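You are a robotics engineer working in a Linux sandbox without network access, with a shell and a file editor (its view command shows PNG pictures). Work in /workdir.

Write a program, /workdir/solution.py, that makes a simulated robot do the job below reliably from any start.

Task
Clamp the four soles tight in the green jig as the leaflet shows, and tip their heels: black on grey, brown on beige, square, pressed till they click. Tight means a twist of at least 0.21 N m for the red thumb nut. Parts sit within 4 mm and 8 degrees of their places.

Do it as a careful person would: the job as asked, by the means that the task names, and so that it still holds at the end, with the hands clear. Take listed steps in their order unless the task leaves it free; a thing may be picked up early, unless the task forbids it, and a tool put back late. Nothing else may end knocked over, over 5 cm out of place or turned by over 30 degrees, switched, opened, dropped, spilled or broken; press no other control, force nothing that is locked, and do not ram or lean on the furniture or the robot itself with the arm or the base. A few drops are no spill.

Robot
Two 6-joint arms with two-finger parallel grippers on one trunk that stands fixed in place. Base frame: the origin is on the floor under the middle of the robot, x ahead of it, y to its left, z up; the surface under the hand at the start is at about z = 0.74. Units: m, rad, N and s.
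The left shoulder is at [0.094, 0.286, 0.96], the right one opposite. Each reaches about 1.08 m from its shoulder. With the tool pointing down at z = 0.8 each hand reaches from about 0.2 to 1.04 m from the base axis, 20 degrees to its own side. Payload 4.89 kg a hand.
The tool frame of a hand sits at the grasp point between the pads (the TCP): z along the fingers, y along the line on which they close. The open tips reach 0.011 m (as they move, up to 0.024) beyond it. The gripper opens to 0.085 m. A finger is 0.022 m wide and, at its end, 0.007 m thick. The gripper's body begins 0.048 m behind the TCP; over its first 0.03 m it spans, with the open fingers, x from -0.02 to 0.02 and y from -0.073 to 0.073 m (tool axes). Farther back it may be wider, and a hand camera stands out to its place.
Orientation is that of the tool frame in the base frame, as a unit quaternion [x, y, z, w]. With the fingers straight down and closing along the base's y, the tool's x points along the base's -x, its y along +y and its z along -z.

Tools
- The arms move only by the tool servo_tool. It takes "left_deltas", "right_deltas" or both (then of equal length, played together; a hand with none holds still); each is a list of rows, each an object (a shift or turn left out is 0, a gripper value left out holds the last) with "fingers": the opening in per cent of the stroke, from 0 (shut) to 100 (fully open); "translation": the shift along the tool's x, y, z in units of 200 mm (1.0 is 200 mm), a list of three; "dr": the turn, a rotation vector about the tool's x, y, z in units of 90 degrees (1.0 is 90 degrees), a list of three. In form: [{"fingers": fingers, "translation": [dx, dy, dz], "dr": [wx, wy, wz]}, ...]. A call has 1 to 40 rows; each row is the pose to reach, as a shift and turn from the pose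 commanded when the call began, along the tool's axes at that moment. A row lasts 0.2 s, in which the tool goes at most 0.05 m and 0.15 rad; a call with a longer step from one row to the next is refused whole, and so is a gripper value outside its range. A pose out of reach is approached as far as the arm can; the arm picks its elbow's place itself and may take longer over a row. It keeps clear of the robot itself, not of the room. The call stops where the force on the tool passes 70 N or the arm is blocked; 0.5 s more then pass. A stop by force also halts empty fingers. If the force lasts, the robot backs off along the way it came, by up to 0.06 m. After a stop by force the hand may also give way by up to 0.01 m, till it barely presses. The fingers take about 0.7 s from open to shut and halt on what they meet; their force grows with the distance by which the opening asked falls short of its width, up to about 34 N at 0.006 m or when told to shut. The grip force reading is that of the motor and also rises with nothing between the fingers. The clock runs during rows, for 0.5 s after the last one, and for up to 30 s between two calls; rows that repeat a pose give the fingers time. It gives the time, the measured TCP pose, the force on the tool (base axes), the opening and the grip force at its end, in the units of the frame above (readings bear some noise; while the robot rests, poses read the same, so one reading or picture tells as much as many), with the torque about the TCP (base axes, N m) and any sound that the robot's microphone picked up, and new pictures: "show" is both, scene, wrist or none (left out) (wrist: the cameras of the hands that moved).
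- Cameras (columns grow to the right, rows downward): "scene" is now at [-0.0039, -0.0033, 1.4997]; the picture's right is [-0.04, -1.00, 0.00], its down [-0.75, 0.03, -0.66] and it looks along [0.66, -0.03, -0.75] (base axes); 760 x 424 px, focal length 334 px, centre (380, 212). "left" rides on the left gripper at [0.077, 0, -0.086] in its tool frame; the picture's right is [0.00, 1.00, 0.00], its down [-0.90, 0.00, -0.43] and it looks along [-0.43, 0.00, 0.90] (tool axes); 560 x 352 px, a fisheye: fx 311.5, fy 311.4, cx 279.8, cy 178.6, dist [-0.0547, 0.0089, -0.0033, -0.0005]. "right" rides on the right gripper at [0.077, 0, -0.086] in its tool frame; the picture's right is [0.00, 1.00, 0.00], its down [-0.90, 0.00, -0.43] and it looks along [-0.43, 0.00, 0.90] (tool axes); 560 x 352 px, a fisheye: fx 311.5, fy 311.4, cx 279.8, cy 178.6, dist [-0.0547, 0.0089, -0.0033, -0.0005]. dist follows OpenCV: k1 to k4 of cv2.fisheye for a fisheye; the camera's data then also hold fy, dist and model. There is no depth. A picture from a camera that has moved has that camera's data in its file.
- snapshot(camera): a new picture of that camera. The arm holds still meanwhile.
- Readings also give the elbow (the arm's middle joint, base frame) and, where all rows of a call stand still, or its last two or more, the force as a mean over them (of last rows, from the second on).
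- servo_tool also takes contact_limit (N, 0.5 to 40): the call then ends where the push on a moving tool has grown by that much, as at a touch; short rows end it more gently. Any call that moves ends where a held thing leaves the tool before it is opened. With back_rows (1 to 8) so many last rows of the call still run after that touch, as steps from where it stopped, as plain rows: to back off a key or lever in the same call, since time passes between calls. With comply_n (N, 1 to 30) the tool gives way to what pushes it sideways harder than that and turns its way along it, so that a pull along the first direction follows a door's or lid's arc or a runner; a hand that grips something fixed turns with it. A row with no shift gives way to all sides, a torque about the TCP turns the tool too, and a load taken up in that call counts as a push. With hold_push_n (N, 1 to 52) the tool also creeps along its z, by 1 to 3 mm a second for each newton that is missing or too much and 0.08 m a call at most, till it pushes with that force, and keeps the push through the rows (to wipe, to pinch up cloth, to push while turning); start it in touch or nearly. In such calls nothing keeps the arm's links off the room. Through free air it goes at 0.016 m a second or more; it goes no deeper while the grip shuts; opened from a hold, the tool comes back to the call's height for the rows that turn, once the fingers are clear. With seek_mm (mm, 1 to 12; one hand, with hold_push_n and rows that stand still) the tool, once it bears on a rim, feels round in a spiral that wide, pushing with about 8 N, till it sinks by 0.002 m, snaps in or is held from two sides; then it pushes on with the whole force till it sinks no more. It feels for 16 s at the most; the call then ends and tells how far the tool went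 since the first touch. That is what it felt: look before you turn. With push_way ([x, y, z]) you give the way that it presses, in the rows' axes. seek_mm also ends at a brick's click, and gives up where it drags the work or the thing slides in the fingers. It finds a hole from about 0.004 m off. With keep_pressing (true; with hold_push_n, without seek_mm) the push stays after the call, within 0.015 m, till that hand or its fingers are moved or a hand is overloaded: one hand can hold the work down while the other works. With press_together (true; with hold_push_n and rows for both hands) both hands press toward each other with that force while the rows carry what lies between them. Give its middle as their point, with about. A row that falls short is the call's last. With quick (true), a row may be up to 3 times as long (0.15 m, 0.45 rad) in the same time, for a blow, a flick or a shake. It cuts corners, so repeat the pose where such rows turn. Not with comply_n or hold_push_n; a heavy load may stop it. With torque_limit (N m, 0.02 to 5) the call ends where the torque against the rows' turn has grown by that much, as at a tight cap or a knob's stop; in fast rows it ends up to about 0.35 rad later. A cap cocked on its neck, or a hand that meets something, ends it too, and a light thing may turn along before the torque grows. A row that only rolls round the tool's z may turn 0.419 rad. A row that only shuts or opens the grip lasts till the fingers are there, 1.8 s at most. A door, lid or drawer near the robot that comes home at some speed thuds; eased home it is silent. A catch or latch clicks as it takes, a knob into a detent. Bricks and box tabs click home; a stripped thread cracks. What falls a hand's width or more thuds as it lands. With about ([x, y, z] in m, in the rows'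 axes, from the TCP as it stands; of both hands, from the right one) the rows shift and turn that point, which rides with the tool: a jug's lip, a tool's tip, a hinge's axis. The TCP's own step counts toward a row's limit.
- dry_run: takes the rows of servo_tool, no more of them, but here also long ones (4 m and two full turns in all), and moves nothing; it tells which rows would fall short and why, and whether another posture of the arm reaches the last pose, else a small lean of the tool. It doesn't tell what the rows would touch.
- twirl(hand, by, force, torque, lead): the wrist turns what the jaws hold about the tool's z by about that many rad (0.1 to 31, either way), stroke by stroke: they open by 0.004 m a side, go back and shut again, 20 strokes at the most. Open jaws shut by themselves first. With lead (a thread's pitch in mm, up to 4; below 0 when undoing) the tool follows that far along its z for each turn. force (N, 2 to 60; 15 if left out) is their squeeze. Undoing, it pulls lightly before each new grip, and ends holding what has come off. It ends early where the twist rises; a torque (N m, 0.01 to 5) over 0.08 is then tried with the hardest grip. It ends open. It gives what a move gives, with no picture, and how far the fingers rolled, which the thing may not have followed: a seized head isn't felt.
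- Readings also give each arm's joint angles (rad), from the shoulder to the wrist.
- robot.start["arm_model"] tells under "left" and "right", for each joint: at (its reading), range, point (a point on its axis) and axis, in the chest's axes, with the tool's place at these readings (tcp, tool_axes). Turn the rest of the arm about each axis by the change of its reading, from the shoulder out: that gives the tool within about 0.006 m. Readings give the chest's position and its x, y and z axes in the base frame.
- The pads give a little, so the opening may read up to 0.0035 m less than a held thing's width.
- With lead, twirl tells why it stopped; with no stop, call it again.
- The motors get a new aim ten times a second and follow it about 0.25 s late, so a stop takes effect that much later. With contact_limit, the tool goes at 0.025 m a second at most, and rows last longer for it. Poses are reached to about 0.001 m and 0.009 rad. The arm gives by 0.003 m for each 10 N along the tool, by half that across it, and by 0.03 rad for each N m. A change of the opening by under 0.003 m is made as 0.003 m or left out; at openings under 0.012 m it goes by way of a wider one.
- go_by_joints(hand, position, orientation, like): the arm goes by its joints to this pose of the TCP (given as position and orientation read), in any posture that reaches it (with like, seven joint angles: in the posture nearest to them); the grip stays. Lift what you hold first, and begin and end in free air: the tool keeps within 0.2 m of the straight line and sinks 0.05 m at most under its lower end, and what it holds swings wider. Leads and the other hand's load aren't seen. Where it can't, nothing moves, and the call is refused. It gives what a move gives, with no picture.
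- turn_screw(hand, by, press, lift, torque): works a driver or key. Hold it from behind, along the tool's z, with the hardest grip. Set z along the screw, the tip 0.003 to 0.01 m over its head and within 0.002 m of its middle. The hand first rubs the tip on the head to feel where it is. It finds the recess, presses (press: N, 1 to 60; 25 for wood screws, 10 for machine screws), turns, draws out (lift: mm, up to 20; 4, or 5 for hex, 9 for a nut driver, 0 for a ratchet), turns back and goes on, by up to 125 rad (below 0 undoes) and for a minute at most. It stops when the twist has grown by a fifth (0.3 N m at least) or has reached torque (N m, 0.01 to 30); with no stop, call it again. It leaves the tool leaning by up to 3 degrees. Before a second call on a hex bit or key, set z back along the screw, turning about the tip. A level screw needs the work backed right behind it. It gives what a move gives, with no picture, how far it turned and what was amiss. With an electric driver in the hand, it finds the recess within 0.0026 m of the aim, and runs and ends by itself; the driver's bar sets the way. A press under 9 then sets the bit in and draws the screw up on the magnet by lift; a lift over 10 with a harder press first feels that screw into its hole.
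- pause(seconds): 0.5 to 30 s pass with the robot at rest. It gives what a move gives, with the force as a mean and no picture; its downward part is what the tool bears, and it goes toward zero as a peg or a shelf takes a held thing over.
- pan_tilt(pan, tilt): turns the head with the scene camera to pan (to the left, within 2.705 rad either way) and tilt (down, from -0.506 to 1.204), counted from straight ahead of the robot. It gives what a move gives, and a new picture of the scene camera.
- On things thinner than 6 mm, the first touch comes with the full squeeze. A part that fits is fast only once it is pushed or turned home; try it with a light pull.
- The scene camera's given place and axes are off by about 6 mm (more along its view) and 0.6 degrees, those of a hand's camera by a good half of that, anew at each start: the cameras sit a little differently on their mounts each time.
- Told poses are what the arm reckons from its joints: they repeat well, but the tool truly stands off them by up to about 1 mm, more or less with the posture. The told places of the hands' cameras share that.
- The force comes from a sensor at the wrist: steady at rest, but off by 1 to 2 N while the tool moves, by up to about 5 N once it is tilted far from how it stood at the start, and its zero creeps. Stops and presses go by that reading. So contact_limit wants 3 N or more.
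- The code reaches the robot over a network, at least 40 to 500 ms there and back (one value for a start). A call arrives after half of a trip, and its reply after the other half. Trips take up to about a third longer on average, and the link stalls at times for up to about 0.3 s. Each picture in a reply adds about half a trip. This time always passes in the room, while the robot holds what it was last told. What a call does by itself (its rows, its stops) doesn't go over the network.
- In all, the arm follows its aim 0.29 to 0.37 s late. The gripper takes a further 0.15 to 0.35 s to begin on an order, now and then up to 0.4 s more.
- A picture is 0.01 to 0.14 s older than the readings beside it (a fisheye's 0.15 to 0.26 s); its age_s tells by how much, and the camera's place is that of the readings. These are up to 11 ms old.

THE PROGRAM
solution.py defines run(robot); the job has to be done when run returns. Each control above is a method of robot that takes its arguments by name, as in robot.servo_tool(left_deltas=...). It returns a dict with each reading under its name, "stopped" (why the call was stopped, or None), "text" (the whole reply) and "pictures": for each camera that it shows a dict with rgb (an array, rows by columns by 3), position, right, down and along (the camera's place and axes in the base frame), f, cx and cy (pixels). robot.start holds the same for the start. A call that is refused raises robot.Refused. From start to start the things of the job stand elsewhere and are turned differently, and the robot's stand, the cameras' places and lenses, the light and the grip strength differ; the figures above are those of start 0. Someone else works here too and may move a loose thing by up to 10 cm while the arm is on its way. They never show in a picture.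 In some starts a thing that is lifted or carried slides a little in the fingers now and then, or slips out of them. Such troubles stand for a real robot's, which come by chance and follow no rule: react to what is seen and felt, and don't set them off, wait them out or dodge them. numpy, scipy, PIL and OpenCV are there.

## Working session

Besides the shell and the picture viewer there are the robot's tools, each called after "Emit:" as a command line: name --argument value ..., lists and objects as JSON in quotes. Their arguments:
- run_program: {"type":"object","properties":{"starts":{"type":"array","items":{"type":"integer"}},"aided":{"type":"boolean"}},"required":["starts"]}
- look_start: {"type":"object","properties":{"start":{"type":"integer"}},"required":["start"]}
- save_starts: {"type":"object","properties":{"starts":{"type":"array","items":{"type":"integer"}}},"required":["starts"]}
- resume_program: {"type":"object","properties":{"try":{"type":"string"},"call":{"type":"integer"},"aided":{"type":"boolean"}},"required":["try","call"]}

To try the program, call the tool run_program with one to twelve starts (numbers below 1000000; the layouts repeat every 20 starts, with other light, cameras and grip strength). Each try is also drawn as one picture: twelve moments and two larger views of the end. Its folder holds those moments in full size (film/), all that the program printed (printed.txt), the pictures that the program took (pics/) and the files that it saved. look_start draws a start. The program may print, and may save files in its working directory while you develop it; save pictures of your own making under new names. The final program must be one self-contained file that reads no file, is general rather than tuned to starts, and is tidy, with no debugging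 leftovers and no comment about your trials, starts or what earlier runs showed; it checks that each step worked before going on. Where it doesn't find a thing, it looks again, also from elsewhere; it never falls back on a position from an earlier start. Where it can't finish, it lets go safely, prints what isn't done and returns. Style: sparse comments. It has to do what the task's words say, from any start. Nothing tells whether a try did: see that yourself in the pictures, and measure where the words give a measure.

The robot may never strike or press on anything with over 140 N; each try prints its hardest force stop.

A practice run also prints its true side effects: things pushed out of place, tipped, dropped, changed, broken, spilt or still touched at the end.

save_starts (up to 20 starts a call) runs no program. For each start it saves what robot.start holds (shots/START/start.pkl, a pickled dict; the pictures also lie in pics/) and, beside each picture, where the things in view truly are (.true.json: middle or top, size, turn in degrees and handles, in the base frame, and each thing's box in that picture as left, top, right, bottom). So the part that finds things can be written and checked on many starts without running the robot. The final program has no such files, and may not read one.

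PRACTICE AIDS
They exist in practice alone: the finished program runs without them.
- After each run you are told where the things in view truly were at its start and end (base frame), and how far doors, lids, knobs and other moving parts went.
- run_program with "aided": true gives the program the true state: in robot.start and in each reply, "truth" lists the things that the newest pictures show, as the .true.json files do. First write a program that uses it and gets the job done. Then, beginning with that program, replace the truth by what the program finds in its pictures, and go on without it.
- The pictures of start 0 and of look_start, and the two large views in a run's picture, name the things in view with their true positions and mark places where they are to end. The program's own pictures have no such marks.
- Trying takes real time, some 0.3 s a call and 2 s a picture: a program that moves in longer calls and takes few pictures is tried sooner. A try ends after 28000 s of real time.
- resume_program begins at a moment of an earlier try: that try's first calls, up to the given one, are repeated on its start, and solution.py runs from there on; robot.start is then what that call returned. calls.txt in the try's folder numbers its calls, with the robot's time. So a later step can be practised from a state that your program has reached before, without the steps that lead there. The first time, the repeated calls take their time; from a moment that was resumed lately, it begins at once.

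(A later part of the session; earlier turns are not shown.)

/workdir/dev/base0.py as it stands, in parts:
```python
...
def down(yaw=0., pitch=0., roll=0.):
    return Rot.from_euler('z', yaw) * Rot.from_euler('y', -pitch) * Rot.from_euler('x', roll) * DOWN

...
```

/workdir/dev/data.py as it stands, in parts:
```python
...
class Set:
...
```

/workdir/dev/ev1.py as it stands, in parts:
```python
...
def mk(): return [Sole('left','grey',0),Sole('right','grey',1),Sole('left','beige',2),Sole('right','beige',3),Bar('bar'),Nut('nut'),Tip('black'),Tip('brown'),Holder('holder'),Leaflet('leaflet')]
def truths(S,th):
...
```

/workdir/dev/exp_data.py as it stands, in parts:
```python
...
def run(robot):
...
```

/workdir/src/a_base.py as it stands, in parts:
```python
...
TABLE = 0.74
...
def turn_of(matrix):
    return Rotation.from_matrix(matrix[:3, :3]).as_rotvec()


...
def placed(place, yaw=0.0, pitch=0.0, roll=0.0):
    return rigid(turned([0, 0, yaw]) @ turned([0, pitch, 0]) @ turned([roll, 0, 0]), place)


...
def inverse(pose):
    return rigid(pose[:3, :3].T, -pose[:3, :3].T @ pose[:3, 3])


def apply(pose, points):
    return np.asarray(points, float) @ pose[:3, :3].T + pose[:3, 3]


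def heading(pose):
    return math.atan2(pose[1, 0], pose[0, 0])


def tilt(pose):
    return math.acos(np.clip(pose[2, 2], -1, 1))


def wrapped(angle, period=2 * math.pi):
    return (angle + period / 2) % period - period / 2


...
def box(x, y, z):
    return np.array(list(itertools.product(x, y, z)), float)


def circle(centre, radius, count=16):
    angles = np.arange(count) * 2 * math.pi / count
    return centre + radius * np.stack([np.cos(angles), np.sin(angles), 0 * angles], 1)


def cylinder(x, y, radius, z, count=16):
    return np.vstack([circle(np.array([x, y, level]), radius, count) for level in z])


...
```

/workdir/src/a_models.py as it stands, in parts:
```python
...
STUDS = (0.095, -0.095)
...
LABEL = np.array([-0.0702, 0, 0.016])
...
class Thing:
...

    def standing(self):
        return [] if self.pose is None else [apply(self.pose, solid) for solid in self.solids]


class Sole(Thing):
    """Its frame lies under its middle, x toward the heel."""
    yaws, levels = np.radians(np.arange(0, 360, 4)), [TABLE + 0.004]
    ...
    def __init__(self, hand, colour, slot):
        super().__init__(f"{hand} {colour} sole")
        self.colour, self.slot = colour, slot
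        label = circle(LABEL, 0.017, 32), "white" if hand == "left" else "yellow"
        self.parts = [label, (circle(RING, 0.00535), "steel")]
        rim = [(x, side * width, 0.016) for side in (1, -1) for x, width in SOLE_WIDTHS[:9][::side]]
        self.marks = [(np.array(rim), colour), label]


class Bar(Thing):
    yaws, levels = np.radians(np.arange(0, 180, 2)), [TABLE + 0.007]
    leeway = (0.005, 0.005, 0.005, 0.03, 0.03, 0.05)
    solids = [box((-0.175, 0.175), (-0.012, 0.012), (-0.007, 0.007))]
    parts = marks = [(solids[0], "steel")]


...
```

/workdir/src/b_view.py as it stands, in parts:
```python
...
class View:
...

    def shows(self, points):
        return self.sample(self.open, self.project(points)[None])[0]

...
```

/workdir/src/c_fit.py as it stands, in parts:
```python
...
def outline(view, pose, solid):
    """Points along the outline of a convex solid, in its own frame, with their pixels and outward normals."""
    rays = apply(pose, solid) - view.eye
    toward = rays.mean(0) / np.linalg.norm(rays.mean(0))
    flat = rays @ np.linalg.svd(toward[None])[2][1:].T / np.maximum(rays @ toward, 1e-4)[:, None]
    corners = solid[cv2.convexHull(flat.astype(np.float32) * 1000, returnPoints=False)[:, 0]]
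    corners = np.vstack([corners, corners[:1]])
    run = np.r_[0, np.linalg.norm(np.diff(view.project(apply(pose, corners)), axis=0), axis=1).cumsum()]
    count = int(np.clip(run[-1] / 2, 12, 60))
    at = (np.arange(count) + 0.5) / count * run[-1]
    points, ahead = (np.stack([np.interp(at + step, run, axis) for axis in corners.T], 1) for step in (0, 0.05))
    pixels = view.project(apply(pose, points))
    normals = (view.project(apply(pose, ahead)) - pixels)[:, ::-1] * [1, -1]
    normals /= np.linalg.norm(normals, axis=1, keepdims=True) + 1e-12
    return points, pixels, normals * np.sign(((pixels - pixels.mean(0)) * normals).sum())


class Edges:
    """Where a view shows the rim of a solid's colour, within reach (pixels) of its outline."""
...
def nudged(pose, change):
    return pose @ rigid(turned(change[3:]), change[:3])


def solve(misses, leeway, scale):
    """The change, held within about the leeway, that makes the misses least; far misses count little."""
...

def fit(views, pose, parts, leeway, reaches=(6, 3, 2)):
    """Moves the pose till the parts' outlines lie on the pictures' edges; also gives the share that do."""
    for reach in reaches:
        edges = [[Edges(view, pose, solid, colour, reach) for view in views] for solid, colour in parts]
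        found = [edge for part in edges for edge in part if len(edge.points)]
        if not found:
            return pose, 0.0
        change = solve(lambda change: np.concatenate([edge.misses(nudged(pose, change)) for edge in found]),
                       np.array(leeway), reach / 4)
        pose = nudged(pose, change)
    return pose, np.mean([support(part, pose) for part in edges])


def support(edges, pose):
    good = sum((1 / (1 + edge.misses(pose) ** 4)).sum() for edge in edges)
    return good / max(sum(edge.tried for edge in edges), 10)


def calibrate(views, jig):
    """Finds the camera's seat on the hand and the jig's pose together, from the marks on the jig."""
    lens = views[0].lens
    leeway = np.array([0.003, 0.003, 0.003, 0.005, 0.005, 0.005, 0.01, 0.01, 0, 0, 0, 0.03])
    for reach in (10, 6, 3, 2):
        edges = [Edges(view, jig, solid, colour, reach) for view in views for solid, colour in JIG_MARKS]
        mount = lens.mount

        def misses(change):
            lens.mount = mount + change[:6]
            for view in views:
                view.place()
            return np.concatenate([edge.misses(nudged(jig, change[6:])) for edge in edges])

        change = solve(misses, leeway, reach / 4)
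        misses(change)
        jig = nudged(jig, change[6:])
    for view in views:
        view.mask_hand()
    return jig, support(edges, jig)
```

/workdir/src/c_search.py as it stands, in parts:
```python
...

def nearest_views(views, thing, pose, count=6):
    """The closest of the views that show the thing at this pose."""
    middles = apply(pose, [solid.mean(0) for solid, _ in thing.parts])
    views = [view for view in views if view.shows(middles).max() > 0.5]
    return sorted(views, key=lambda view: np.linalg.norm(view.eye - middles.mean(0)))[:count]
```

```bash
cd /workdir; python3 - <<'E'
s=open('src/a_models.py').read()
s=s.replace('''    def standing(self):
        return [] if self.pose is None else [apply(self.pose, solid) for solid in self.solids]
''','''    def standing(self):
        return [] if self.pose is None else [apply(self.pose, solid) for solid in self.solids]

    def guesses(self, pose):
        return [pose]
''')
s=s.replace('''        self.marks = [(np.array(rim), colour), label]
''','''        self.marks = [(np.array(rim), colour), label]

    def guesses(self, pose):
        return [pose @ placed(LABEL, yaw) @ placed(-LABEL) for yaw in np.radians([0, 2.5, -2.5, 5, -5, 7.5, -7.5])]
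''')
s=s.replace('''    parts = marks = [(solids[0], "steel")]
''','''    marks = [(solids[0][1::2], "steel")]
    parts = marks + [(cylinder(x, 0, 0.0045, [0.0062]), "hole") for x in STUDS]

    def guesses(self, pose):
        return [pose @ placed([x, 0, 0]) for x in (0, 0.005, -0.005, 0.01, -0.01, 0.015, -0.015)]
''')
open('src/a_models.py','w').write(s)
s=open('src/c_fit.py').read()
s=s.replace("np.clip(run[-1] / 2, 12, 60)","np.clip(run[-1] / 2.5, 12, 150)")
open('src/c_fit.py','w').write(s)
s=open('src/c_search.py').read()
s+='''

def locate(views, thing, pose, enough=0.8):
    """The best fit of the thing near this pose, with its support."""
    views, best = nearest_views(views, thing, pose), (pose, 0.0)
    for guess in thing.guesses(pose):
        best = max(best, fit(views, guess, thing.parts, thing.leeway), key=lambda found: found[1])
        if best[1] > enough:
            break
    return fit(views, best[0], thing.parts, thing.leeway, (2, 2))
'''
open('src/c_search.py','w').write(s)
E
cat > dev/ev2.py <<'E'
from ev1 import *
from collections import defaultdict
R=defaultdict(list); rng=np.random.default_rng(0)
mode=sys.argv[1]
for n in range(20):
    S=Set(n)
    for th in mk():
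        if len(sys.argv)>2 and not any(a in th.name for a in sys.argv[2:]): continue
        for T in truths(S,th):
            if mode=='close':
                vs=[v for v in S.views() if isinstance(v.tag,tuple) and np.linalg.norm(np.array(v.tag[1][:2])-T[:2,3])<.005]
                if not vs: continue
            else: vs=S.views('survey')
            G=T@placed([*rng.normal(0,.0015,2),0],rng.normal(0,.2 if 'tip' in th.name else .01))
            Q,q=locate(vs,th,G)
            E=inverse(T)@Q; e=np.r_[E[:3,3]*1000,np.degrees(turn_of(E))]
            if 'nut' in th.name: e[5]=0
            if 'tip' in th.name: e[5]=wrapped(e[5],90)
            R[th.name].append(np.r_[e,q])
            if np.abs(e[:3]).max()>2.2 or q<.5: print(n,th.name,e,'q%.2f'%q)
for k,a in R.items():
    a=np.array(a); print(k.ljust(17),len(a),np.median(a,0),np.std(a,0))
E
python3 dev/ev2.py close > /tmp/a & python3 dev/ev2.py survey > /tmp/b; wait; cat /tmp/a; echo; cat /tmp/b
```

```text
9 black tip [ -5.46   0.48 -10.66   0.     0.    -1.14] q0.70
13 right beige sole [-0.26  1.08  3.88  0.04 -3.78  0.48] q0.71
left grey sole    20 [ 0.21 -0.08 -0.06  0.    0.05 -0.18  0.99] [0.62 0.42 0.25 0.01 0.21 0.34 0.03]
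right grey sole   20 [-0.1   0.04  0.04 -0.    0.09  0.15  1.  ] [0.49 0.55 0.34 0.02 0.32 0.26 0.06]
left beige sole   20 [ 0.16  0.11 -0.18  0.   -0.03 -0.17  0.99] [0.48 0.37 0.25 0.01 0.34 0.29 0.05]
right beige sole  20 [-0.28  0.03 -0.07 -0.01 -0.12 -0.07  0.99] [0.49 0.65 0.96 0.02 0.86 0.36 0.07]
bar               20 [-0.03  0.16 -0.24  1.64 -0.01  0.01  0.98] [0.46 0.56 0.27 1.55 0.07 0.25 0.05]
nut               40 [-0.08 -0.08  0.15  0.    0.    0.    0.87] [0.54 0.49 0.47 0.   0.   0.   0.03]
black tip         40 [ 0.08 -0.07  0.38  0.    0.    0.12  0.87] [1.01 0.55 1.82 0.   0.   0.56 0.1 ]
brown tip         40 [0.29 0.05 0.37 0.   0.   0.33 0.81] [0.51 0.55 0.58 0.   0.   0.81 0.08]

0 leaflet [ 2.57  9.1   0.    0.    0.   -0.18] q0.53
1 leaflet [ 1.94  4.17  0.    0.    0.   -0.2 ] q0.44
2 right beige sole [ 2.21 -2.24  7.65 -0.01 -6.3  -2.64] q0.62
2 nut [-0.2  -1.31 -3.17  0.    0.    0.  ] q0.76
2 leaflet [ 2.26 -7.3   0.    0.    0.    0.31] q0.52
3 brown tip [ 0.94  0.65  2.29  0.    0.   -0.38] q0.81
3 leaflet [ 2.25 -8.53  0.    0.    0.    0.37] q0.51
4 brown tip [-0.22 -0.35  3.16  0.    0.   -0.58] q0.40
4 leaflet [ 2.72 -7.47  0.    0.    0.    0.03] q0.51
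5 right beige sole [ 1.37 -3.46  8.15  0.04 -7.05 -2.66] q0.97
5 leaflet [ 3.03  9.01  0.    0.    0.   -0.21] q0.50
6 leaflet [ 2.16  8.3   0.    0.    0.   -0.58] q0.51
7 leaflet [ 2.9   7.62  0.    0.    0.   -0.02] q0.50
8 left grey sole [ 2.15  3.42  8.21  0.14 -6.97  1.83] q0.48
8 nut [ 0.61  1.19 -3.97  0.    0.    0.  ] q0.90
8 leaflet [ 2.59 -2.33  0.    0.    0.    0.24] q0.40
8 leaflet [ 1.17 -0.83  0.    0.    0.   -0.69] q0.39
9 right beige sole [-1.35  1.08 -5.56 -0.06  3.15 -0.46] q0.71
9 black tip [-3.56 -0.47 -7.68  0.    0.   -5.05] q0.64
9 leaflet [ 2.53 -8.47  0.    0.    0.    0.19] q0.49
10 leaflet [ 2.65  8.93  0.    0.    0.   -0.07] q0.51
11 leaflet [ 2.95 -5.95  0.    0.    0.   -0.24] q0.52
12 brown tip [-0.08  1.87  0.64  0.    0.    2.66] q0.50
12 leaflet [ 2.67 -8.45  0.    0.    0.    0.13] q0.57
13 leaflet [ 2.82  6.13  0.    0.    0.   -0.04] q0.53
14 leaflet [ 2.51 -7.52  0.    0.    0.   -0.02] q0.47
15 leaflet [ 1.5  -9.12  0.    0.    0.    0.13] q0.53
16 leaflet [1.91 9.1  0.   0.   0.   0.08] q0.55
17 leaflet [ 2.12 -7.27  0.    0.    0.    0.2 ] q0.53
18 nut [-0.56  4.   -4.12  0.    0.    0.  ] q0.75
18 leaflet [ 3.18 -7.89  0.    0.    0.    0.17] q0.49
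19 leaflet [ 3.13 -6.99  0.    0.    0.    0.26] q0.51
left grey sole    20 [ 0.03 -0.03 -0.12  0.03 -0.05 -0.1   0.89] [0.83 0.85 1.83 0.03 1.51 0.53 0.1 ]
right grey sole   20 [-0.05 -0.07 -0.25 -0.03 -0.06  0.12  0.91] [0.5  0.59 0.31 0.03 0.14 0.23 0.03]
left beige sole   20 [-0.1  -0.11  0.02  0.03  0.04 -0.27  0.89] [0.57 0.6  0.38 0.03 0.27 0.46 0.03]
right beige sole  20 [-0.33 -0.44 -0.43  0.01 -0.11 -0.11  0.9 ] [0.78 1.12 2.86 0.04 2.15 0.91 0.09]
bar               20 [-0.2   0.16 -0.55  1.23 -0.02 -0.1   0.92] [0.4  0.51 0.42 0.95 0.14 0.26 0.07]
nut               40 [-0.   -0.04  0.31  0.    0.    0.    0.86] [0.62 0.99 1.2  0.   0.   0.   0.07]
black tip         40 [ 0.04  0.05  0.12  0.    0.   -0.17  0.79] [0.82 0.51 1.39 0.   0.   1.18 0.07]
brown tip         40 [ 0.19  0.1   0.31  0.    0.   -0.12  0.75] [0.58 0.64 0.96 0.   0.   1.26 0.11]
holder            20 [ 0.02 -0.22 -0.9   0.    0.   -0.05  0.81] [0.62 0.51 0.42 0.   0.   0.19 0.03]
leaflet           21 [ 2.57 -5.95  0.    0.    0.    0.03  0.51] [0.51 7.39 0.   0.   0.   0.27 0.04]
```

```bash
cd /workdir; cat dev/exp_tip.py dev/exp_nut.py; cat runs/016_start0/printed.txt | cut -c1-260 | head -40; grep -h -o "stop[^|]\{0,160\}" runs/01[2-5]*/printed.txt | sort | uniq -c | sort -rn | head -20
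```

```text
def near(r, name, p):
    t = min(truth(r, name), key=lambda t: np.hypot(t['centre'][0]-p[0], t['centre'][1]-p[1]))
    print('   TRUTH', t['name'], t['centre'], t['yaw'], t['tilt'], t['foot_top_z'], {k: v for k, v in t.items() if k not in ('name','centre','yaw','tilt','foot_top_z','size','box')} or '')
    return t
def run(robot):
    W = {'r': robot.pause(seconds=0.5)}
    L, R = Arm(robot, 'left', W), Arm(robot, 'right', W)
    L.move([0.6, 0.35, 0.95], down())
    for k, (src, yaw, y, mode) in enumerate((((0.806, -0.231), 64 - 90, 0.1425, 0), ((0.862, -0.427), -114 + 90, 0.0475, 1), ((0.904, -0.268), -12, -0.0475, 2), ((0.43, -0.25), 0, -0.1425, 3))):
        R.move([*src, 0.86], down(math.radians(yaw)), fingers=35)
        R.move([*src, 0.757 + 0.0164], step=0.02)
        R.grip(0)
        R.by([0, 0, 0.09], step=0.03)
        R.move([0.7243, y, R.cp[2]], down(), step=0.03)
        R.move([0.7243, y, 0.798 + 0.017 + 0.0164 + 0.004], step=0.03); t = near(R.snap('t%d_a' % k), 'tip', R.p)
        R.by([0.7243 - t['centre'][0] + (0.002 if mode == 2 else 0), y - t['centre'][1] + (0.001 if mode == 1 else 0), 0]); r = R.snap('t%d_b' % k); near(r, 'tip', R.p); near(r, 'sole', R.p)
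        R.by([0, 0, -0.02], step=0.001, contact_limit=3); near(R.snap('t%d_c' % k), 'tip', R.p)
        R.servo([{}] * 5, hold_push_n=10, seek_mm=3); R.log('seek'); R.sync(); near(R.snap('t%d_d' % k), 'tip', R.p)
        R.grip(0.03)
        R.by([0, 0, 0.025]); near(R.snap('t%d_e' % k), 'tip', R.p)
        R.grip(0)
        R.by([0, 0, -0.03], step=0.002, contact_limit=3); near(R.snap('t%d_f' % k), 'tip', R.p)
        for f in (15, 25, 35, 45):
            R.servo([{}] * 10, hold_push_n=f); R.log('press %d' % f); R.sync(); near(R.snap('t%d_g%d' % (k, f)), 'tip', R.p)
        R.by([0, 0, 0.06]); r = R.snap('t%d_h' % k); near(r, 'tip', R.p); near(r, 'sole', R.p)

def near(r, name, p):
    t = min(truth(r, name), key=lambda t: np.hypot(t['centre'][0]-p[0], t['centre'][1]-p[1]))
    print('   TRUTH', t['name'], t['centre'], t['yaw'], t['tilt'], t['foot_top_z'], {k: v for k, v in t.items() if k not in ('name','centre','yaw','tilt','foot_top_z','size','box')} or '')
    return t
def run(robot):
    W = {'r': robot.pause(seconds=0.5)}
    L, R = Arm(robot, 'left', W), Arm(robot, 'right', W)
    for k, (src, y) in enumerate((((0.814, 0.35), 0.095), ((0.628, 0.453), -0.095))):
        L.move([*src, 0.88], down(0), fingers=55)
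        L.move([*src, 0.74 + ext(0.03) + 0.004], step=0.03)
        L.grip(0)
        L.by([0, 0, 0.08], step=0.03)
        L.move([0.657, y, L.cp[2]], step=0.03)
        L.move([0.657, y, 0.794 + ext(0.03) + 0.004 + 0.005], step=0.03); t = near(L.snap('n2'), 'nut', L.p)
        L.by([0.6575 - t['centre'][0], y - t['centre'][1], 0]); t = near(L.snap('n2'), 'nut', L.p)
        L.by([0, 0, -0.02], step=0.001, contact_limit=4); near(L.snap('n3'), 'nut', L.p)
        L.servo([{}] * 5, hold_push_n=10, seek_mm=3); L.log('seek'); L.sync(); near(L.snap('n3b'), 'nut', L.p)
        L.by([0, 0, -0.012], step=0.001, contact_limit=6); near(L.snap('n3c'), 'nut', L.p)
        for i in range(8):
            r = robot.twirl(hand='left', by=9, force=15, torque=0.3, lead=1.25); W['r'] = r; L.log('twirl'); L.sync()
            print([k for k in r if not k.startswith(('left_', 'right_'))])
            near(L.snap('n4_%d_%d' % (k, i)), 'nut', L.p)
            if r['stopped']: break
        L.grip(0.05)
        L.by([0, 0, 0.08]); r = L.snap('n5_%d' % k); show(r, 'nut'); show(r, 'bar'); show(r, 'sole')
        L.move(L.cp, down(0) if False else L.cR)
        print(L.R.as_quat(), W['r']['left_joint angles'])
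r move p [ 0.5497 -0.2502  1.0401] err [-0.3 -0.2  0.1] rot [ 0.004 -0.001 -0.004] t 3.1 F [ 0.8 -1.3 -1.2] T [0.21 0.05 0.16] w 0.0853 g 0.2  
l move p [0.6393 0.0006 1.0002] err [-0.7  0.6  0.2] rot [ 0.004  0.001 -0.002] t 6.7 F [ 0.   0.  -0.2] T [0.03 0.01 0.  ] w 0.0853 g 0.1  
l grip p [ 0.6392 -0.0004  1.0004] err [-0.8 -0.4  0.4] rot [ 0.004  0.001 -0.002] t 8.4 F [ 0.6  0.3 -0.4] T [-0.03  0.11  0.01] w 0.0853 g 0.1  
l grip p [ 0.6393 -0.0004  1.0004] err [-0.7 -0.4  0.4] rot [ 0.004  0.001 -0.002] t 10.3 F [ 0.2  0.1 -0.3] T [0.   0.04 0.01] w 0.0301 g 0.1  
l move p [ 0.6398 -0.0006  0.9997] err [-0.2 -0.6 -0.3] rot [ 0.001 -0.002 -0.002] t 13.7 F [-0.3 -0.1 -0.3] T [ 0.02 -0.03  0.  ] w 0.0301 g 0.0  
l grip p [ 0.6397 -0.0006  1.    ] err [-0.3 -0.6  0. ] rot [ 0.001 -0.002 -0.002] t 15.4 F [-0.1 -0.2 -0.6] T [0.02 0.   0.01] w 0.0853 g 0.2  
l grip p [ 0.6397 -0.0006  1.0001] err [-0.3 -0.6  0.1] rot [ 0.001 -0.002 -0.002] t 17.3 F [-0.1  0.2 -0.2] T [-0.03  0.    0.  ] w 0.0301 g 0.0  
l move p [0.5997 0.2997 1.0007] err [-0.3 -0.3  0.7] rot [-0.004 -0.002  0.004] t 20.0 F [ 0.1 -0.1 -0.3] T [0.03 0.01 0.  ] w 0.0301 g 0.1  
r move p [ 0.6004 -0.3     1.0002] err [0.4 0.  0.2] rot [0.    0.002 0.002] t 23.2 F [-0.6 -0.8  0.6] T [ 0.1 -0.1  0. ] w 0.0853 g 0.1  
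l move p [0.8002 0.3594 1.0003] err [ 0.2 -0.6  0.3] rot [ 0.     0.004 -0.006] t 24.9 F [ 0.   0.1 -0.4] T [-0.03  0.03  0.01] w 0.0301 g 0.0  
l move p [0.7996 0.3596 0.9502] err [-0.4 -0.4  0.2] rot [-0.001  0.004  0.005] t 27.6 F [0.1 0.1 0.4] T [-0.02  0.02  0.  ] w 0.0301 g 0.1  
l move p [0.7999 0.3599 0.9496] err [-0.1 -0.1 -0.4] rot [ 0.001  0.002 -0.003] t 32.1 F [ 0.3  0.  -0.2] T [-0.01  0.05 -0.01] w 0.0301 g 0.0  
l move p [0.6201 0.5497 0.9996] err [ 0.1 -0.3 -0.4] rot [-0.006 -0.001 -0.003] t 34.9 F [ 0.8  1.4 -0.6] T [-0.17  0.08 -0.07] w 0.0301 g 0.1  
     16 stops so far: 3, the hardest at 94 N']
     10 stops so far: 1, the hardest at 94 N']
     10 stopped', 'text', 't', 'chest position', 'chest axes', 'head pan, tilt', 'fingers rolled', 'strokes', 'truth', 'pictures']
      4 stopped in row 7 (right hand): the force on the tool changed by as muc 
      4 stopped in row 11 (left hand): the force on the tool changed by as muc 
      3 stopped in row 6 (right hand): the force on the tool changed by as muc 
      3 stopped in row 11 (right hand): the force on the tool changed by as mu 
      2 stopped: the twist at the wrist rose to the torque asked for']
      2 stopped in row 7 (left hand): the force on the tool changed by as much 
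      2 stopped in row 5 (left hand): the force on the tool changed by as much 
      1 stopped in row 8 (right hand): the force on the tool changed by as muc ['stops so far: 3, the hardest at 94 N']
      1 stopped in row 8 (left hand): the force on the tool changed by as much 
      1 stopped in row 6 (right hand): the force on the tool passed its limit  ['stops so far: 2, the hardest at 94 N']
      1 stopped in row 5 (right hand): it sank and bears again, or is held fro ['the right tool went since the first touch: [-0.0021, -0.0012, -0.0016]', 'stops so far: 3, 
      1 stopped in row 5 (right hand): it sank and bears again, or is held fro ['the right tool went since the first touch: [-0.0016, -0.001, -0.0051]', 'stops so far: 1, t
      1 stopped in row 5 (right hand): it sank and bears again, or is held fro ['the right tool went since the first touch: [-0.001, -0.002, 0.0002]']
      1 stopped in row 5 (right hand): it sank and bears again, or is held fro ['the right tool went since the first touch: [-0.001, -0.0003, -0.0051]']
      1 stopped in row 5 (left hand): it sank and bears again, or is held from ['the left tool went since the first touch: [-0.0002, 0.0, 0.0]']
      1 stopped in row 5 (left hand): it sank and bears again, or is held from ['the left tool went since the first touch: [-0.0001, 0.0, 0.0]']
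      1 stopped in row 4 (right hand): the force on the tool passed its limit  ['stops so far: 3, the hardest at 94 N']
```

```bash
cd /workdir; cat runs/015_start60/printed.txt | cut -c1-330 | head -60; tail -5 runs/014_start60/printed.txt | cut -c1-400
```

```text
l move p [0.6003 0.3495 0.9498] err [ 0.3 -0.5 -0.2] rot [0.002 0.006 0.   ] t 553.4 F [-0.2 -0.3  0.2] T [ 0.06 -0.03  0.  ] w 0.0496 g 0.0  
r move p [ 0.8057 -0.2325  0.8613] err [-0.3 -1.5  1.3] rot [0.    0.    0.004] t 556.2 F [ 0.4  0.8 -1. ] T [-0.12  0.05 -0.01] w 0.03 g 0.1  
r move p [ 0.8058 -0.2322  0.7749] err [-0.2 -1.2  1.5] rot [0.    0.    0.004] t 558.1 F [-0.2  0.4  2.7] T [-0.07  0.14 -0.02] w 0.03 g 0.7  
r grip p [ 0.8059 -0.2328  0.7757] err [-0.1 -1.8  2.3] rot [-0.004  0.001  0.004] t 559.5 F [ 0.2 -0.1  3.6] T [-0.2   0.11  0.  ] w 0.018 g 41.3  
r move p [ 0.806  -0.2317  0.8631] err [ 0.  -0.7 -0.3] rot [0.    0.    0.004] t 561.8 F [0.5 0.3 0.4] T [-0.02  0.05  0.  ] w 0.018 g 42.2  
r move p [0.724  0.1415 0.8637] err [-0.3 -1.   0.3] rot [ 0.004 -0.004  0.002] t 565.2 F [ 0.6 -0.2 -0.5] T [0.04 0.05 0.  ] w 0.018 g 42.4  
r move p [0.7237 0.1417 0.8359] err [-0.6 -0.8  0.5] rot [ 0.006 -0.004  0.002] t 566.2 F [-0.1  1.  -0.4] T [-0.13  0.    0.01] w 0.018 g 42.0  
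   TRUTH black peg tip [0.723, 0.142, 0.808] 90.0 3 [0.799, 0.817] 
r move p [0.7251 0.1419 0.8353] err [-0.5 -1.1 -0.1] rot [ 0.006 -0.004  0.002] t 567.6 F [ 0.   0.5 -0.2] T [-0.06 -0.02  0.01] w 0.018 g 41.5  
   TRUTH black peg tip [0.725, 0.142, 0.808] 90.0 3 [0.799, 0.817] 
   TRUTH left grey sandal sole [0.619, 0.143, 0.775] 180.0 0 [0.752, 0.798] 
r move p [0.7248 0.1418 0.8321] err [-0.8 -1.2 16.7] rot [ 0.006 -0.004  0.002] t 569.9 F [-1.   0.6 -0.9] T [-0.12  0.02  0.01] w 0.018 g 42.0 stopped in row 6 (right hand): the force on the tool changed by as muc 
   TRUTH black peg tip [0.725, 0.142, 0.806] 90.0 3 [0.797, 0.815] 
r seek p [0.7243 0.1418 0.823 ] err [-0.5  0.  -9.1] rot [-0.012  0.01   0.   ] t 578.5 F [0.6 0.2 0.4] T [-0.12  0.1   0.  ] w 0.018 g 42.1 stopped in row 5 (right hand): it sank and bears again, or is held fro ['the right tool went since the first touch: [-0.001, -0.0003, -0.0051]']
   TRUTH black peg tip [0.723, 0.142, 0.796] 90.0 2 [0.787, 0.805] 
r grip p [0.7242 0.1426 0.8233] err [-0.1  0.8  0.3] rot [0. 0. 0.] t 580.3 F [0.8 0.4 0. ] T [-0.05  0.09 -0.01] w 0.03 g 0.1  
r move p [0.7241 0.1424 0.8483] err [-0.2  0.6  0.3] rot [0. 0. 0.] t 581.3 F [ 0.3  0.6 -0.8] T [-0.07  0.03  0.  ] w 0.03 g 0.0  
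   TRUTH black peg tip [0.723, 0.143, 0.796] 90.0 2 [0.787, 0.805] 
r grip p [0.724  0.1425 0.8484] err [-0.3  0.7  0.4] rot [0. 0. 0.] t 583.3 F [ 0.4  0.3 -0.6] T [-0.04  0.05  0.  ] w 0.0 g 34.2  
r move p [0.724  0.1424 0.8284] err [-0.3  0.6 10.4] rot [0. 0. 0.] t 586.6 F [0.7 0.4 1.7] T [-0.04  0.08 -0.02] w 0.0 g 33.4 stopped in row 13 (right hand): the force on the tool changed by as mu 
   TRUTH black peg tip [0.724, 0.143, 0.796] 90.0 1 [0.787, 0.805] 
r press 15 p [0.724  0.143  0.8265] err [ 0.   0.6 -1.9] rot [-0.002 -0.     0.   ] t 589.8 F [-2.1 -1.4 13.1] T [-0.11  0.17 -0.02] w 0.0 g 31.5  ['heard: snap']
   TRUTH black peg tip [0.724, 0.143, 0.795] 90.0 2 [0.786, 0.804] 
r press 25 p [0.7241 0.1429 0.826 ] err [ 0.1 -0.1 -0.5] rot [ 0.002 -0.004  0.   ] t 593.0 F [-4.4 -3.4 25. ] T [-0.13  0.21 -0.02] w 0.0 g 31.8  
   TRUTH black peg tip [0.724, 0.143, 0.794] 90.0 0 [0.786, 0.803] 
r press 35 p [0.7245 0.1429 0.8262] err [0.4 0.  0.2] rot [ 0.004 -0.004  0.   ] t 596.2 F [-4.3 -4.6 35. ] T [-0.13  0.19 -0.01] w 0.0 g 31.5  
   TRUTH black peg tip [0.724, 0.143, 0.794] 90.0 0 [0.786, 0.803] 
r press 45 p [0.7246 0.1429 0.8261] err [ 0.1  0.  -0.1] rot [ 0.004 -0.002  0.   ] t 599.3 F [-6.1 -4.4 43.9] T [-0.13  0.32 -0.01] w 0.0 g 32.2  
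   TRUTH black peg tip [0.724, 0.143, 0.794] 90.0 0 [0.786, 0.803] 
r move p [0.7249 0.1432 0.8607] err [  0.3   0.3 -25.4] rot [-0.008  0.012 -0.   ] t 600.9 F [ 0.6  0.2 -1.1] T [-0.04  0.09 -0.01] w 0.0 g 34.1  
   TRUTH black peg tip [0.724, 0.143, 0.794] 90.0 0 [0.786, 0.803] 
   TRUTH left grey sandal sole [0.619, 0.144, 0.775] -180.0 0 [0.752, 0.798] 
r move p [ 0.8622 -0.4276  0.8363] err [  0.2  -0.6 -23.7] rot [-0.001  0.013  0.006] t 604.9 F [-0.4  0.7 -0.3] T [-0.11 -0.06  0.01] w 0.03 g 0.0  
r move p [ 0.8623 -0.4258  0.7632] err [  0.3   1.2 -10.2] rot [-0.002  0.     0.008] t 607.4 F [-3.9  3.9 24.2] T [0.16 0.06 0.06] w 0.0264 g 0.1  
r grip p [ 0.8629 -0.4259  0.7639] err [ 0.9  1.1 -9.5] rot [0.    0.    0.002] t 609.4 F [-3.2  5.3 26.8] T [0.07 0.1  0.09] w 0.018 g 39.0  
r move p [ 0.862  -0.4276  0.8392] err [  0.   -0.6 -24.2] rot [-0.008  0.012 -0.   ] t 610.8 F [ 0.7 -0.1 -0.7] T [0.02 0.09 0.01] w 0.018 g 39.2  
r move p [0.7237 0.0473 0.8384] err [ -0.6  -0.2 -25. ] rot [-0.002  0.012  0.002] t 615.1 F [ 0.3 -0.2 -0.3] T [ 0.04  0.02 -0.01] w 0.0176 g 38.8  
r move p [0.7243 0.0477 0.8152] err [  0.    0.2 -20.2] rot [0.    0.01  0.002] t 616.1 F [-2.5 -0.3 10.1] T [-0.02  0.13  0.02] w 0.0176 g 38.8  
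   TRUTH black peg tip [0.724, 0.048, 0.8] -90.0 1 [0.791, 0.808] 
r move p [0.7243 0.0477 0.8156] err [ -0.3  -0.3 -19.8] rot [0.    0.008 0.002] t 617.5 F [-1.6 -0.4 10. ] T [0.   0.08 0.01] w 0.0176 g 38.6  
   TRUTH black peg tip [0.724, 0.048, 0.8] -90.0 1 [0.791, 0.808] 
   TRUTH right grey sandal sole [0.618, 0.046, 0.775] -180.0 0 [0.752, 0.798] 
r move p [0.7244 0.0478 0.8156] err [-0.2 -0.2  0.2] rot [-0.002  0.012  0.002] t 619.1 F [-0.1 -0.3  1.3] T [0.   0.01 0.01] w 0.0176 g 38.7 stopped in row 3 (right hand): the force on the tool changed by as muc 
   TRUTH black peg tip [0.724, 0.048, 0.8] -90.0 1 [0.791, 0.808] 
r seek p [0.7234 0.046  0.8156] err [-1.  -1.8  0. ] rot [ 0.006 -0.02  -0.   ] t 625.5 F [-0.1  0.6 -0.2] T [-0.01  0.   -0.03] w 0.0176 g 39.0 stopped in row 5 (right hand): it sank and bears again, or is held fro ['the right tool went since the first touch: [-0.001, -0.002, 0.0002]']
   TRUTH black peg tip [0.723, 0.046, 0.8] -90.0 0 [0.791, 0.809] 
r grip p [0.7234 0.0461 0.8156] err [0.  0.1 0. ] rot [0. 0. 0.] t 627.3 F [ 0.3  0.3 -0.5] T [-0.03  0.04  0.  ] w 0.0304 g 0.0  
r move p [0.723  0.046  0.8407] err [-0.4  0.   0.1] rot [0. 0. 0.] t 628.3 F [ 0.3  0.4 -0.6] T [-0.06  0.02  0.01] w 0.0304 g 0.0  
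   TRUTH black peg tip [0.723, 0.047, 0.8] -90.0 0 [0.791, 0.808] 
r grip p [0.723  0.0461 0.8407] err [-0.4  0.1  0.1] rot [0. 0. 0.] t 630.3 F [ 0.2  0.7 -0.7] T [-0.11  0.01  0.01] w 0.0 g 30.4  
r move p [0.7232 0.0459 0.8318] err [-0.2 -0.1 21.2] rot [0. 0. 0.] t 632.4 F [0.4 0.3 1. ] T [-0.05  0.05  0.01] w 0.0 g 29.6 stopped in row 7 (right hand): the force on the tool changed by as muc 
   TRUTH black peg tip [0.723, 0.047, 0.8] -90.0 0 [0.791, 0.808] 
r press 15 p [0.7234 0.0464 0.8312] err [ 0.2  0.5 -0.6] rot [0. 0. 0.] t 635.6 F [-2.3 -1.4 15.4] T [-0.07  0.19  0.01] w 0.0 g 32.4  
   TRUTH black peg tip [0.724, 0.047, 0.799] -90.0 2 [0.791, 0.808] 
r press 25 p [0.7241 0.0464 0.83  ] err [ 0.7  0.  -1.2] rot [0.002 0.    0.   ] t 638.7 F [-4.6 -1.4 24. ] T [-0.08  0.25  0.01] w 0.0 g 31.7  
   TRUTH black peg tip [0.724, 0.047, 0.798] -90.0 1 [0.789, 0.807] 
r press 35 p [0.7244 0.0466 0.8259] err [ 0.3  0.2 -4.1] rot [ 0.    -0.006 -0.   ] t 641.9 F [-4.3 -3.7 35.1] T [-0.12  0.26  0.01] w 0.0 g 31.8  ['heard: snap']
   TRUTH black peg tip [0.725, 0.047, 0.794] -90.0 0 [0.786, 0.803] 
r press 45 p [0.7246 0.0468 0.8258] err [ 0.2  0.2 -0.1] rot [0.002 0.    0.   ] t 645.1 F [-7.1 -3.6 44.4] T [-0.09  0.38  0.02] w 0.0 g 31.7  
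   TRUTH black peg tip [0.725, 0.048, 0.794] -90.0 0 [0.786, 0.803] 
   TRUTH right grey sandal sole [0.619, 0.047, 0.775] 180.0 0 [0.752, 0.798] 
   TRUTH left beige sandal sole [0.619, -0.047, 0.775] 180.0 0 [0.752, 0.798] 
   TRUTH right beige sandal sole [0.619, -0.143, 0.775] 180.0 0 [0.752, 0.798] 
l move p [ 0.6586 -0.0948  0.8888] err [ 0.  -0.2  0.5] rot [0. 0. 0.] t 547.1 F [-0.1 -0.1  0. ] T [ 0.03 -0.03 -0.02] w 0.05 g 0.1  
[ 0.09296514  0.99562671 -0.00699738 -0.00599775] [0.534, 0.805, 0.0, 1.087, 1.888, 1.553, 0.347]
```

```bash
cd /workdir; cat > src/a_models.py <<'E'


# ---------------------------------------------------------------- the kit
# The jig's frame lies on its plate between the studs, x toward the heels.

PLATE = box((-0.172, 0.103), (-0.19, 0.19), (-0.012, 0))
JIG_TOP = TABLE + 0.012
SLOTS = (0.1425, 0.0475, -0.0475, -0.1425)
STUDS = (0.095, -0.095)
STUD_HEIGHT = 0.042
JIG_SOLIDS = ([PLATE, box((-0.171, -0.142), (-0.185, 0.185), (0, 0.011))]
              + [cylinder(x, slot + y, 0.004, (0, 0.011))
                 for slot in SLOTS for x, y in ((0.058, 0.03), (0.058, -0.03), (0.092, 0))]
              + [cylinder(0, y, radius, (0, top)) for y in STUDS for radius, top in ((0.009, 0.012), (0.004, STUD_HEIGHT))])
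JIG_MARKS = ([(cylinder(0.0618, slot, 0.023, [0], 32), "tan") for slot in SLOTS]
             + [(cylinder(-0.109, slot, 0.017, [0], 32), colour) for slot, colour in zip(SLOTS, ("white", "yellow") * 2)])
SOLE_SEAT = -0.0387
BAR_SEAT = 0.021
NUT_SEAT = 0.0408
RING = np.array([0.1056, 0, 0.0457])
LABEL = np.array([-0.0702, 0, 0.016])
SOLE_WIDTHS = ((-0.121, 0.021), (-0.09, 0.033), (-0.07, 0.039), (-0.045, 0.043), (-0.02, 0.041), (0.0, 0.033),
               (0.025, 0.023), (0.05, 0.022), (0.09, 0.025), (0.11, 0.021), (0.125, 0.009))


class Thing:
    """A loose thing.

    solids: what to keep clear of. marks: outlines and colours that a top view shows, sought at these yaws and levels.
    parts: what is fitted to the pictures, the pose giving by about the leeway; a true fit has at least this support.
    """
    cell, yaws, levels = 0.004, [0.0], [TABLE]
    leeway, support = (0.005, 0.005, 0.003, 0.0, 0.0, 0.1), 0.6

    def __init__(self, name):
        self.name, self.pose, self.fast = name, None, False

    @property
    def place(self):
        return self.pose[:3, 3]

    def standing(self):
        return [] if self.pose is None else [apply(self.pose, solid) for solid in self.solids]

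    def parts_at(self, pose):
        return self.parts

    def guesses(self, pose):
        return [(pose, self.leeway)]


class Part(Thing):
    """A thing to be handled.

    The pads close on the point, their ends one of the depths beyond it; held, it reads between the widths.
    """
    point, rolls, distance = np.zeros(3), [0.0], 0.14

    def upright(self):
        return tilt(self.pose) < 0.3

    def grip_axes(self):
        return [self.pose[:3, 1], -self.pose[:3, 1]]

    def leans(self):
        """Pitches of the tool, each with how far off the pads' middle the point is taken."""
        return [(pitch, 0.0) for pitch in (0.0, 0.15, -0.15, 0.3, -0.3, 0.45)]

    def ways_down(self, hold):
        """Pitch and roll of the tool for setting it down, each with a cost."""
        return [(-lean_of(hold), 0.0, 0.0)]


def lean_of(hold):
    """How far a held thing is tipped about the closing line while the fingers point down."""
    return math.atan2(hold[0, 2], -hold[2, 2])


class Sole(Part):
    """Its frame lies under its middle, x toward the heel."""
    yaws, levels = np.radians(np.arange(0, 360, 4)), [TABLE + 0.004, JIG_TOP + 0.01]
    leeway, support = (0.005, 0.005, 0.005, 0.003, 0.05, 0.05), 0.7
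    solids = [np.vstack([box([x], (-width, width), (0, 0.016)) for x, width in SOLE_WIDTHS[first:last]])
              for first, last in ((0, 6), (5, 7), (6, 11))]
    solids += [cylinder(0.1, 0, 0.023, (0, 0.026)), box((0.097, 0.114), (-0.0085, 0.0085), (0, RING[2]))]
    room = [box((-0.14, 0.02), (-0.06, 0.06), [0]), box((-0.015, 0.05), (-0.072, 0.072), [0]), box((0, 0.143), (-0.043, 0.043), [0])]
    point, depths = np.array([0.017, 0, 0.008]), (0.006, 0.003, 0.0)
    openings, widths = (0.08, 0.074), (0.03, 0.058)

    def __init__(self, hand, colour, slot):
        super().__init__(f"{hand} {colour} sole")
        self.colour, self.slot = colour, slot
        label = circle(LABEL, 0.017, 32), "white" if hand == "left" else "yellow"
        self.parts = [label, (circle(RING, 0.00535), "steel")]
        rim = [(x, side * width, 0.016) for side in (1, -1) for x, width in SOLE_WIDTHS[:9][::side]]
        self.marks = [(np.array(rim), colour), label]

    def guesses(self, pose):
        level = placed(pose[:3, 3], heading(pose))
        return [(pose, self.leeway)] + [(level @ placed(LABEL, yaw, pitch) @ placed(-LABEL), self.leeway)
                                        for pitch in (0, -0.06, 0.06) for yaw in np.radians([0, 3, -3, 6, -6])]


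class Bar(Part):
    yaws, levels = np.radians(np.arange(0, 180, 2)), [TABLE + 0.01, JIG_TOP + 0.025]
    leeway, support = (0.005, 0.005, 0.005, 0.003, 0.03, 0.05), 0.62
    solids = [box((-0.175, 0.175), (-0.012, 0.012), (-0.007, 0.007))]
    room = [box((-0.192, 0.192), (-0.029, 0.029), [0]), box((-0.032, 0.032), (-0.045, 0.045), [0])]
    marks = [(solids[0][1::2], "steel")]
    parts = marks + [(cylinder(x, 0, 0.0045, [0.0062]), "hole") for x in STUDS]
    depths, rolls = (0.004, 0.001, -0.002), (0.0, 0.12, -0.12)
    openings, widths = (0.036, 0.031), (0.01, 0.027)

    def guesses(self, pose):
        return [(pose @ placed([x, 0, 0]), self.leeway) for x in (0, 0.005, -0.005, 0.01, -0.01, 0.015, -0.015)]


class Small(Part):
    """A flat head on a stem, which may topple; its frame lies in the middle of the head."""
    cell, distance = 0.002, 0.075
    room = []

    def guesses(self, pose):
        flat, free = (0.005, 0.005, 0.008, 0.0, 0.0, 0.3), (0.005, 0.005, 0.008, 0.3, 0.3, 0.3)
        yaw = heading(pose) if tilt(pose) < 0.3 else 0.0
        return [(placed(pose[:3, 3], yaw + more), flat) for more in self.yaws]

    def grip_axes(self):
        axes = [side * self.pose[:3, axis] for axis in (0, 1) for side in (1, -1)]
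        return [axis for axis in axes if abs(axis[2]) < 0.72]


class Nut(Small):
    levels = TABLE + np.array([0.0128, 0.035, 0.057])
    solids = [cylinder(0, 0, 0.015, (-0.006, 0.0062), 24), cylinder(0, 0, 0.009, (-0.0128, 0))]
    parts = marks = [(cylinder(0, 0, 0.0148, (-0.0057, 0.0057), 32), "red")]
    depths, openings, widths = (0.0085, 0.006, 0.004), (0.044, 0.037), (0.026, 0.032)

    def grip_axes(self):
        return list(circle(np.zeros(3), 1, 12)) if self.upright() else super().grip_axes()


class Tip(Small):
    yaws, levels = np.radians([0, 30, 60]), TABLE + np.array([0.004, 0.015, 0.027, 0.04])
    support = 0.55
    solids = [box((-0.009, 0.009), (-0.009, 0.009), (-0.0025, 0.0025)), cylinder(0, 0, 0.0015, (-0.0145, 0), 8)]
    depths, openings, widths = (0.0055, 0.004, 0.0025), (0.028, 0.023), (0.0155, 0.02)

    def __init__(self, colour):
        super().__init__(f"{colour} tip")
        self.colour = colour
        head = np.vstack([box((-x, x), (-y, y), (-0.002, 0.002)) for x, y in ((0.0088, 0.0078), (0.0078, 0.0088))])
        self.parts = self.marks = [(head, colour)]


class Holder(Thing):
    yaws = np.radians(np.arange(0, 180, 5))
    support = 0.5
    solids = [box((-0.08, 0.08), (-0.02, 0.02), (0, 0.012))]
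    solids += [cylinder(x, 0, 0.0054, (0, 0.026)) for x in (-0.054, -0.018, 0.018, 0.054)]
    marks = [(solids[0], "beige")]
    parts = marks + [(socket[16:], "steel") for socket in solids[1:]]


class Leaflet(Thing):
    """Its frame lies in the middle of its front foot."""
    yaws = np.radians(np.arange(-30, 31, 2))
    leeway, support = (0.005, 0.005, 0.0, 0.0, 0.0, 0.03), 0.3
    solids = [box((0.193 * part, 0.2), (-0.205, 0.205), (0, 0.265 * (part + 0.0125))) for part in np.arange(0, 1, 0.0125)]
    marks = [(box((0, 0.04), (-0.2015, 0.2015), [0.002]), "steel")]
    parts = [(np.vstack([box([0.193 * part], (-0.2015, 0.2015), [0.265 * part]) for part in (0, 0.15)]), "steel")]

    def guesses(self, pose):
        return [(pose @ placed([x, y, 0]), self.leeway) for x in (0, 0.007, -0.007) for y in (0, 0.008, -0.008)]
E
python3 - <<'E'
s=open('/workdir/src/c_fit.py').read()
a=s.index('def fit('); b=s.index('def support')
s=s[:a]+'''def fit(views, pose, parts, leeway, reaches=(6, 3, 2)):
    """Moves the pose till the parts' outlines lie on the pictures' edges; also gives the share that do."""
    for reach in reaches:
        edges = [[Edges(view, pose, solid, colour, reach) for view in views] for solid, colour in parts]
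        found = [(index, edge) for index, part in enumerate(edges) for edge in part if len(edge.points)]
        if not found:
            return pose, 0.0

        def misses(change):
            moved, swell = nudged(pose, change[:6]), change[6:]
            return np.concatenate([edge.misses(moved) + swell[index] for index, edge in found])

        pose = nudged(pose, solve(misses, np.r_[leeway, [0.2] * len(parts)], reach / 4)[:6])
    return pose, np.mean([support(part, pose) for part in edges])


'''+s[b:]
s=s.replace("for reach in (10, 6, 3, 2):","for reach in (20, 12, 6, 3, 2):")
open('/workdir/src/c_fit.py','w').write(s)
s=open('/workdir/src/c_search.py').read()
a=s.index('def nearest_views')
s=s[:a]+'''def middles(thing, pose):
    return apply(pose, [solid.mean(0) for solid, _ in thing.parts_at(pose)])


def locate(views, thing, pose):
    """The best fit of the thing near this pose, in the closest views that show it, with its support."""
    targets = middles(thing, pose)
    views = [view for view in views if view.shows(targets).max() > 0.5]
    views = sorted(views, key=lambda view: np.linalg.norm(view.eye - targets.mean(0)))[:6]
    best = pose, thing.leeway, 0.0
    for guess, leeway in thing.guesses(pose):
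        found, share = fit(views, guess, thing.parts_at(guess), leeway)
        if share > best[2] + 0.02:
            best = found, leeway, share
        if share > thing.support + 0.17:
            break
    return fit(views, best[0], thing.parts_at(best[0]), best[1], (2, 2))
'''
open('/workdir/src/c_search.py','w').write(s)
s=open('/workdir/src/b_view.py').read()
s=s.replace('''    def shows(self, points):
''','''    def shows(self, points):
''')
open('/workdir/src/b_view.py','w').write(s)
E
python3 dev/ev2.py close > /tmp/a & python3 dev/ev2.py survey > /tmp/b; wait; cat /tmp/a; echo; grep -v "^[0-9]* leaflet" /tmp/b
```

```text
4 black tip [-0.05  1.13  0.07  0.    0.    0.95] q0.45
9 black tip [-5.01  0.3  -9.48  0.    0.   -0.3 ] q0.66
9 brown tip [-0.12  0.17  2.31  0.    0.   -0.16] q0.72
13 right beige sole [-0.38  0.8   2.5   0.03 -2.46  0.26] q0.75
left grey sole    20 [ 0.22 -0.08 -0.11  0.   -0.05 -0.17  0.99] [0.62 0.42 0.26 0.01 0.2  0.34 0.03]
right grey sole   20 [-0.08  0.04 -0.07 -0.    0.02  0.16  1.  ] [0.47 0.55 0.29 0.01 0.27 0.26 0.06]
left beige sole   20 [ 0.15  0.11 -0.12  0.   -0.02 -0.17  0.99] [0.47 0.37 0.23 0.01 0.3  0.29 0.05]
right beige sole  20 [-0.32  0.03  0.05 -0.01 -0.1  -0.07  0.99] [0.48 0.63 0.72 0.01 0.62 0.34 0.07]
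bar               20 [-0.05 -0.04 -0.25  0.06 -0.02  0.02  0.98] [0.45 0.58 0.28 0.03 0.09 0.25 0.06]
nut               40 [-0.02 -0.06  0.52  0.    0.    0.    0.89] [0.55 0.48 0.61 0.   0.   0.   0.03]
black tip         40 [ 0.08 -0.06  0.39  0.    0.    0.07  0.87] [0.95 0.53 1.66 0.   0.   0.58 0.1 ]
brown tip         40 [ 0.24 -0.03  0.63  0.    0.    0.21  0.81] [0.48 0.53 0.69 0.   0.   0.76 0.08]

2 right beige sole [ 2.21 -1.56  7.13 -0.   -5.91 -2.11] q0.58
2 nut [-0.33 -0.71 -2.3   0.    0.    0.  ] q0.78
3 brown tip [ 0.93  0.62  2.44  0.    0.   -0.24] q0.82
4 brown tip [-0.31 -0.26  2.52  0.    0.    1.4 ] q0.46
5 right beige sole [ 1.34 -3.35  7.79  0.01 -6.76 -2.56] q0.98
6 nut [-5.67 -2.8  14.76  0.    0.    0.  ] q0.88
8 left grey sole [ 2.22  0.99  8.52  0.   -7.19 -0.06] q0.47
9 right beige sole [ 0.71 -2.65  5.67 -0.13 -5.29 -3.14] q0.72
9 black tip [-3.47 -0.46 -7.56  0.    0.   -4.31] q0.65
10 black tip [0.44 1.   2.27 0.   0.   1.01] q0.69
13 brown tip [ 0.38 -0.21  3.5   0.    0.    1.55] q0.76
18 right beige sole [ 0.81 -1.43  7.71  0.36 -6.65 -1.34] q0.84
left grey sole    20 [ 0.06 -0.03 -0.16  0.05 -0.06 -0.08  0.89] [0.83 0.46 1.89 0.03 1.56 0.33 0.1 ]
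right grey sole   20 [-0.04 -0.11 -0.21 -0.04 -0.04  0.13  0.91] [0.5  0.59 0.3  0.03 0.13 0.24 0.03]
left beige sole   20 [-0.1  -0.1   0.    0.04  0.06 -0.27  0.89] [0.57 0.43 0.31 0.02 0.11 0.28 0.03]
right beige sole  20 [-0.2  -0.65 -0.31 -0.04 -0.08 -0.13  0.9 ] [0.78 1.1  3.03 0.1  2.43 1.02 0.09]
bar               20 [-0.22  0.08 -0.59  0.07 -0.01 -0.1   0.92] [0.38 0.56 0.43 0.07 0.14 0.27 0.07]
nut               40 [ 0.   -0.11  0.57  0.    0.    0.    0.89] [1.05 0.8  2.37 0.   0.   0.   0.07]
black tip         40 [ 0.05  0.04  0.24  0.    0.   -0.05  0.78] [0.8  0.52 1.41 0.   0.   1.04 0.07]
brown tip         40 [ 0.33  0.1   0.64  0.    0.   -0.08  0.75] [0.55 0.6  1.   0.   0.   1.31 0.1 ]
holder            20 [ 0.16 -0.27 -0.14  0.    0.   -0.    0.8 ] [0.65 0.58 0.65 0.   0.   0.18 0.04]
leaflet           21 [ 2.21 -5.41  0.    0.    0.    0.07  0.5 ] [ 0.49 13.9   0.    0.    0.    0.27  0.04]
```

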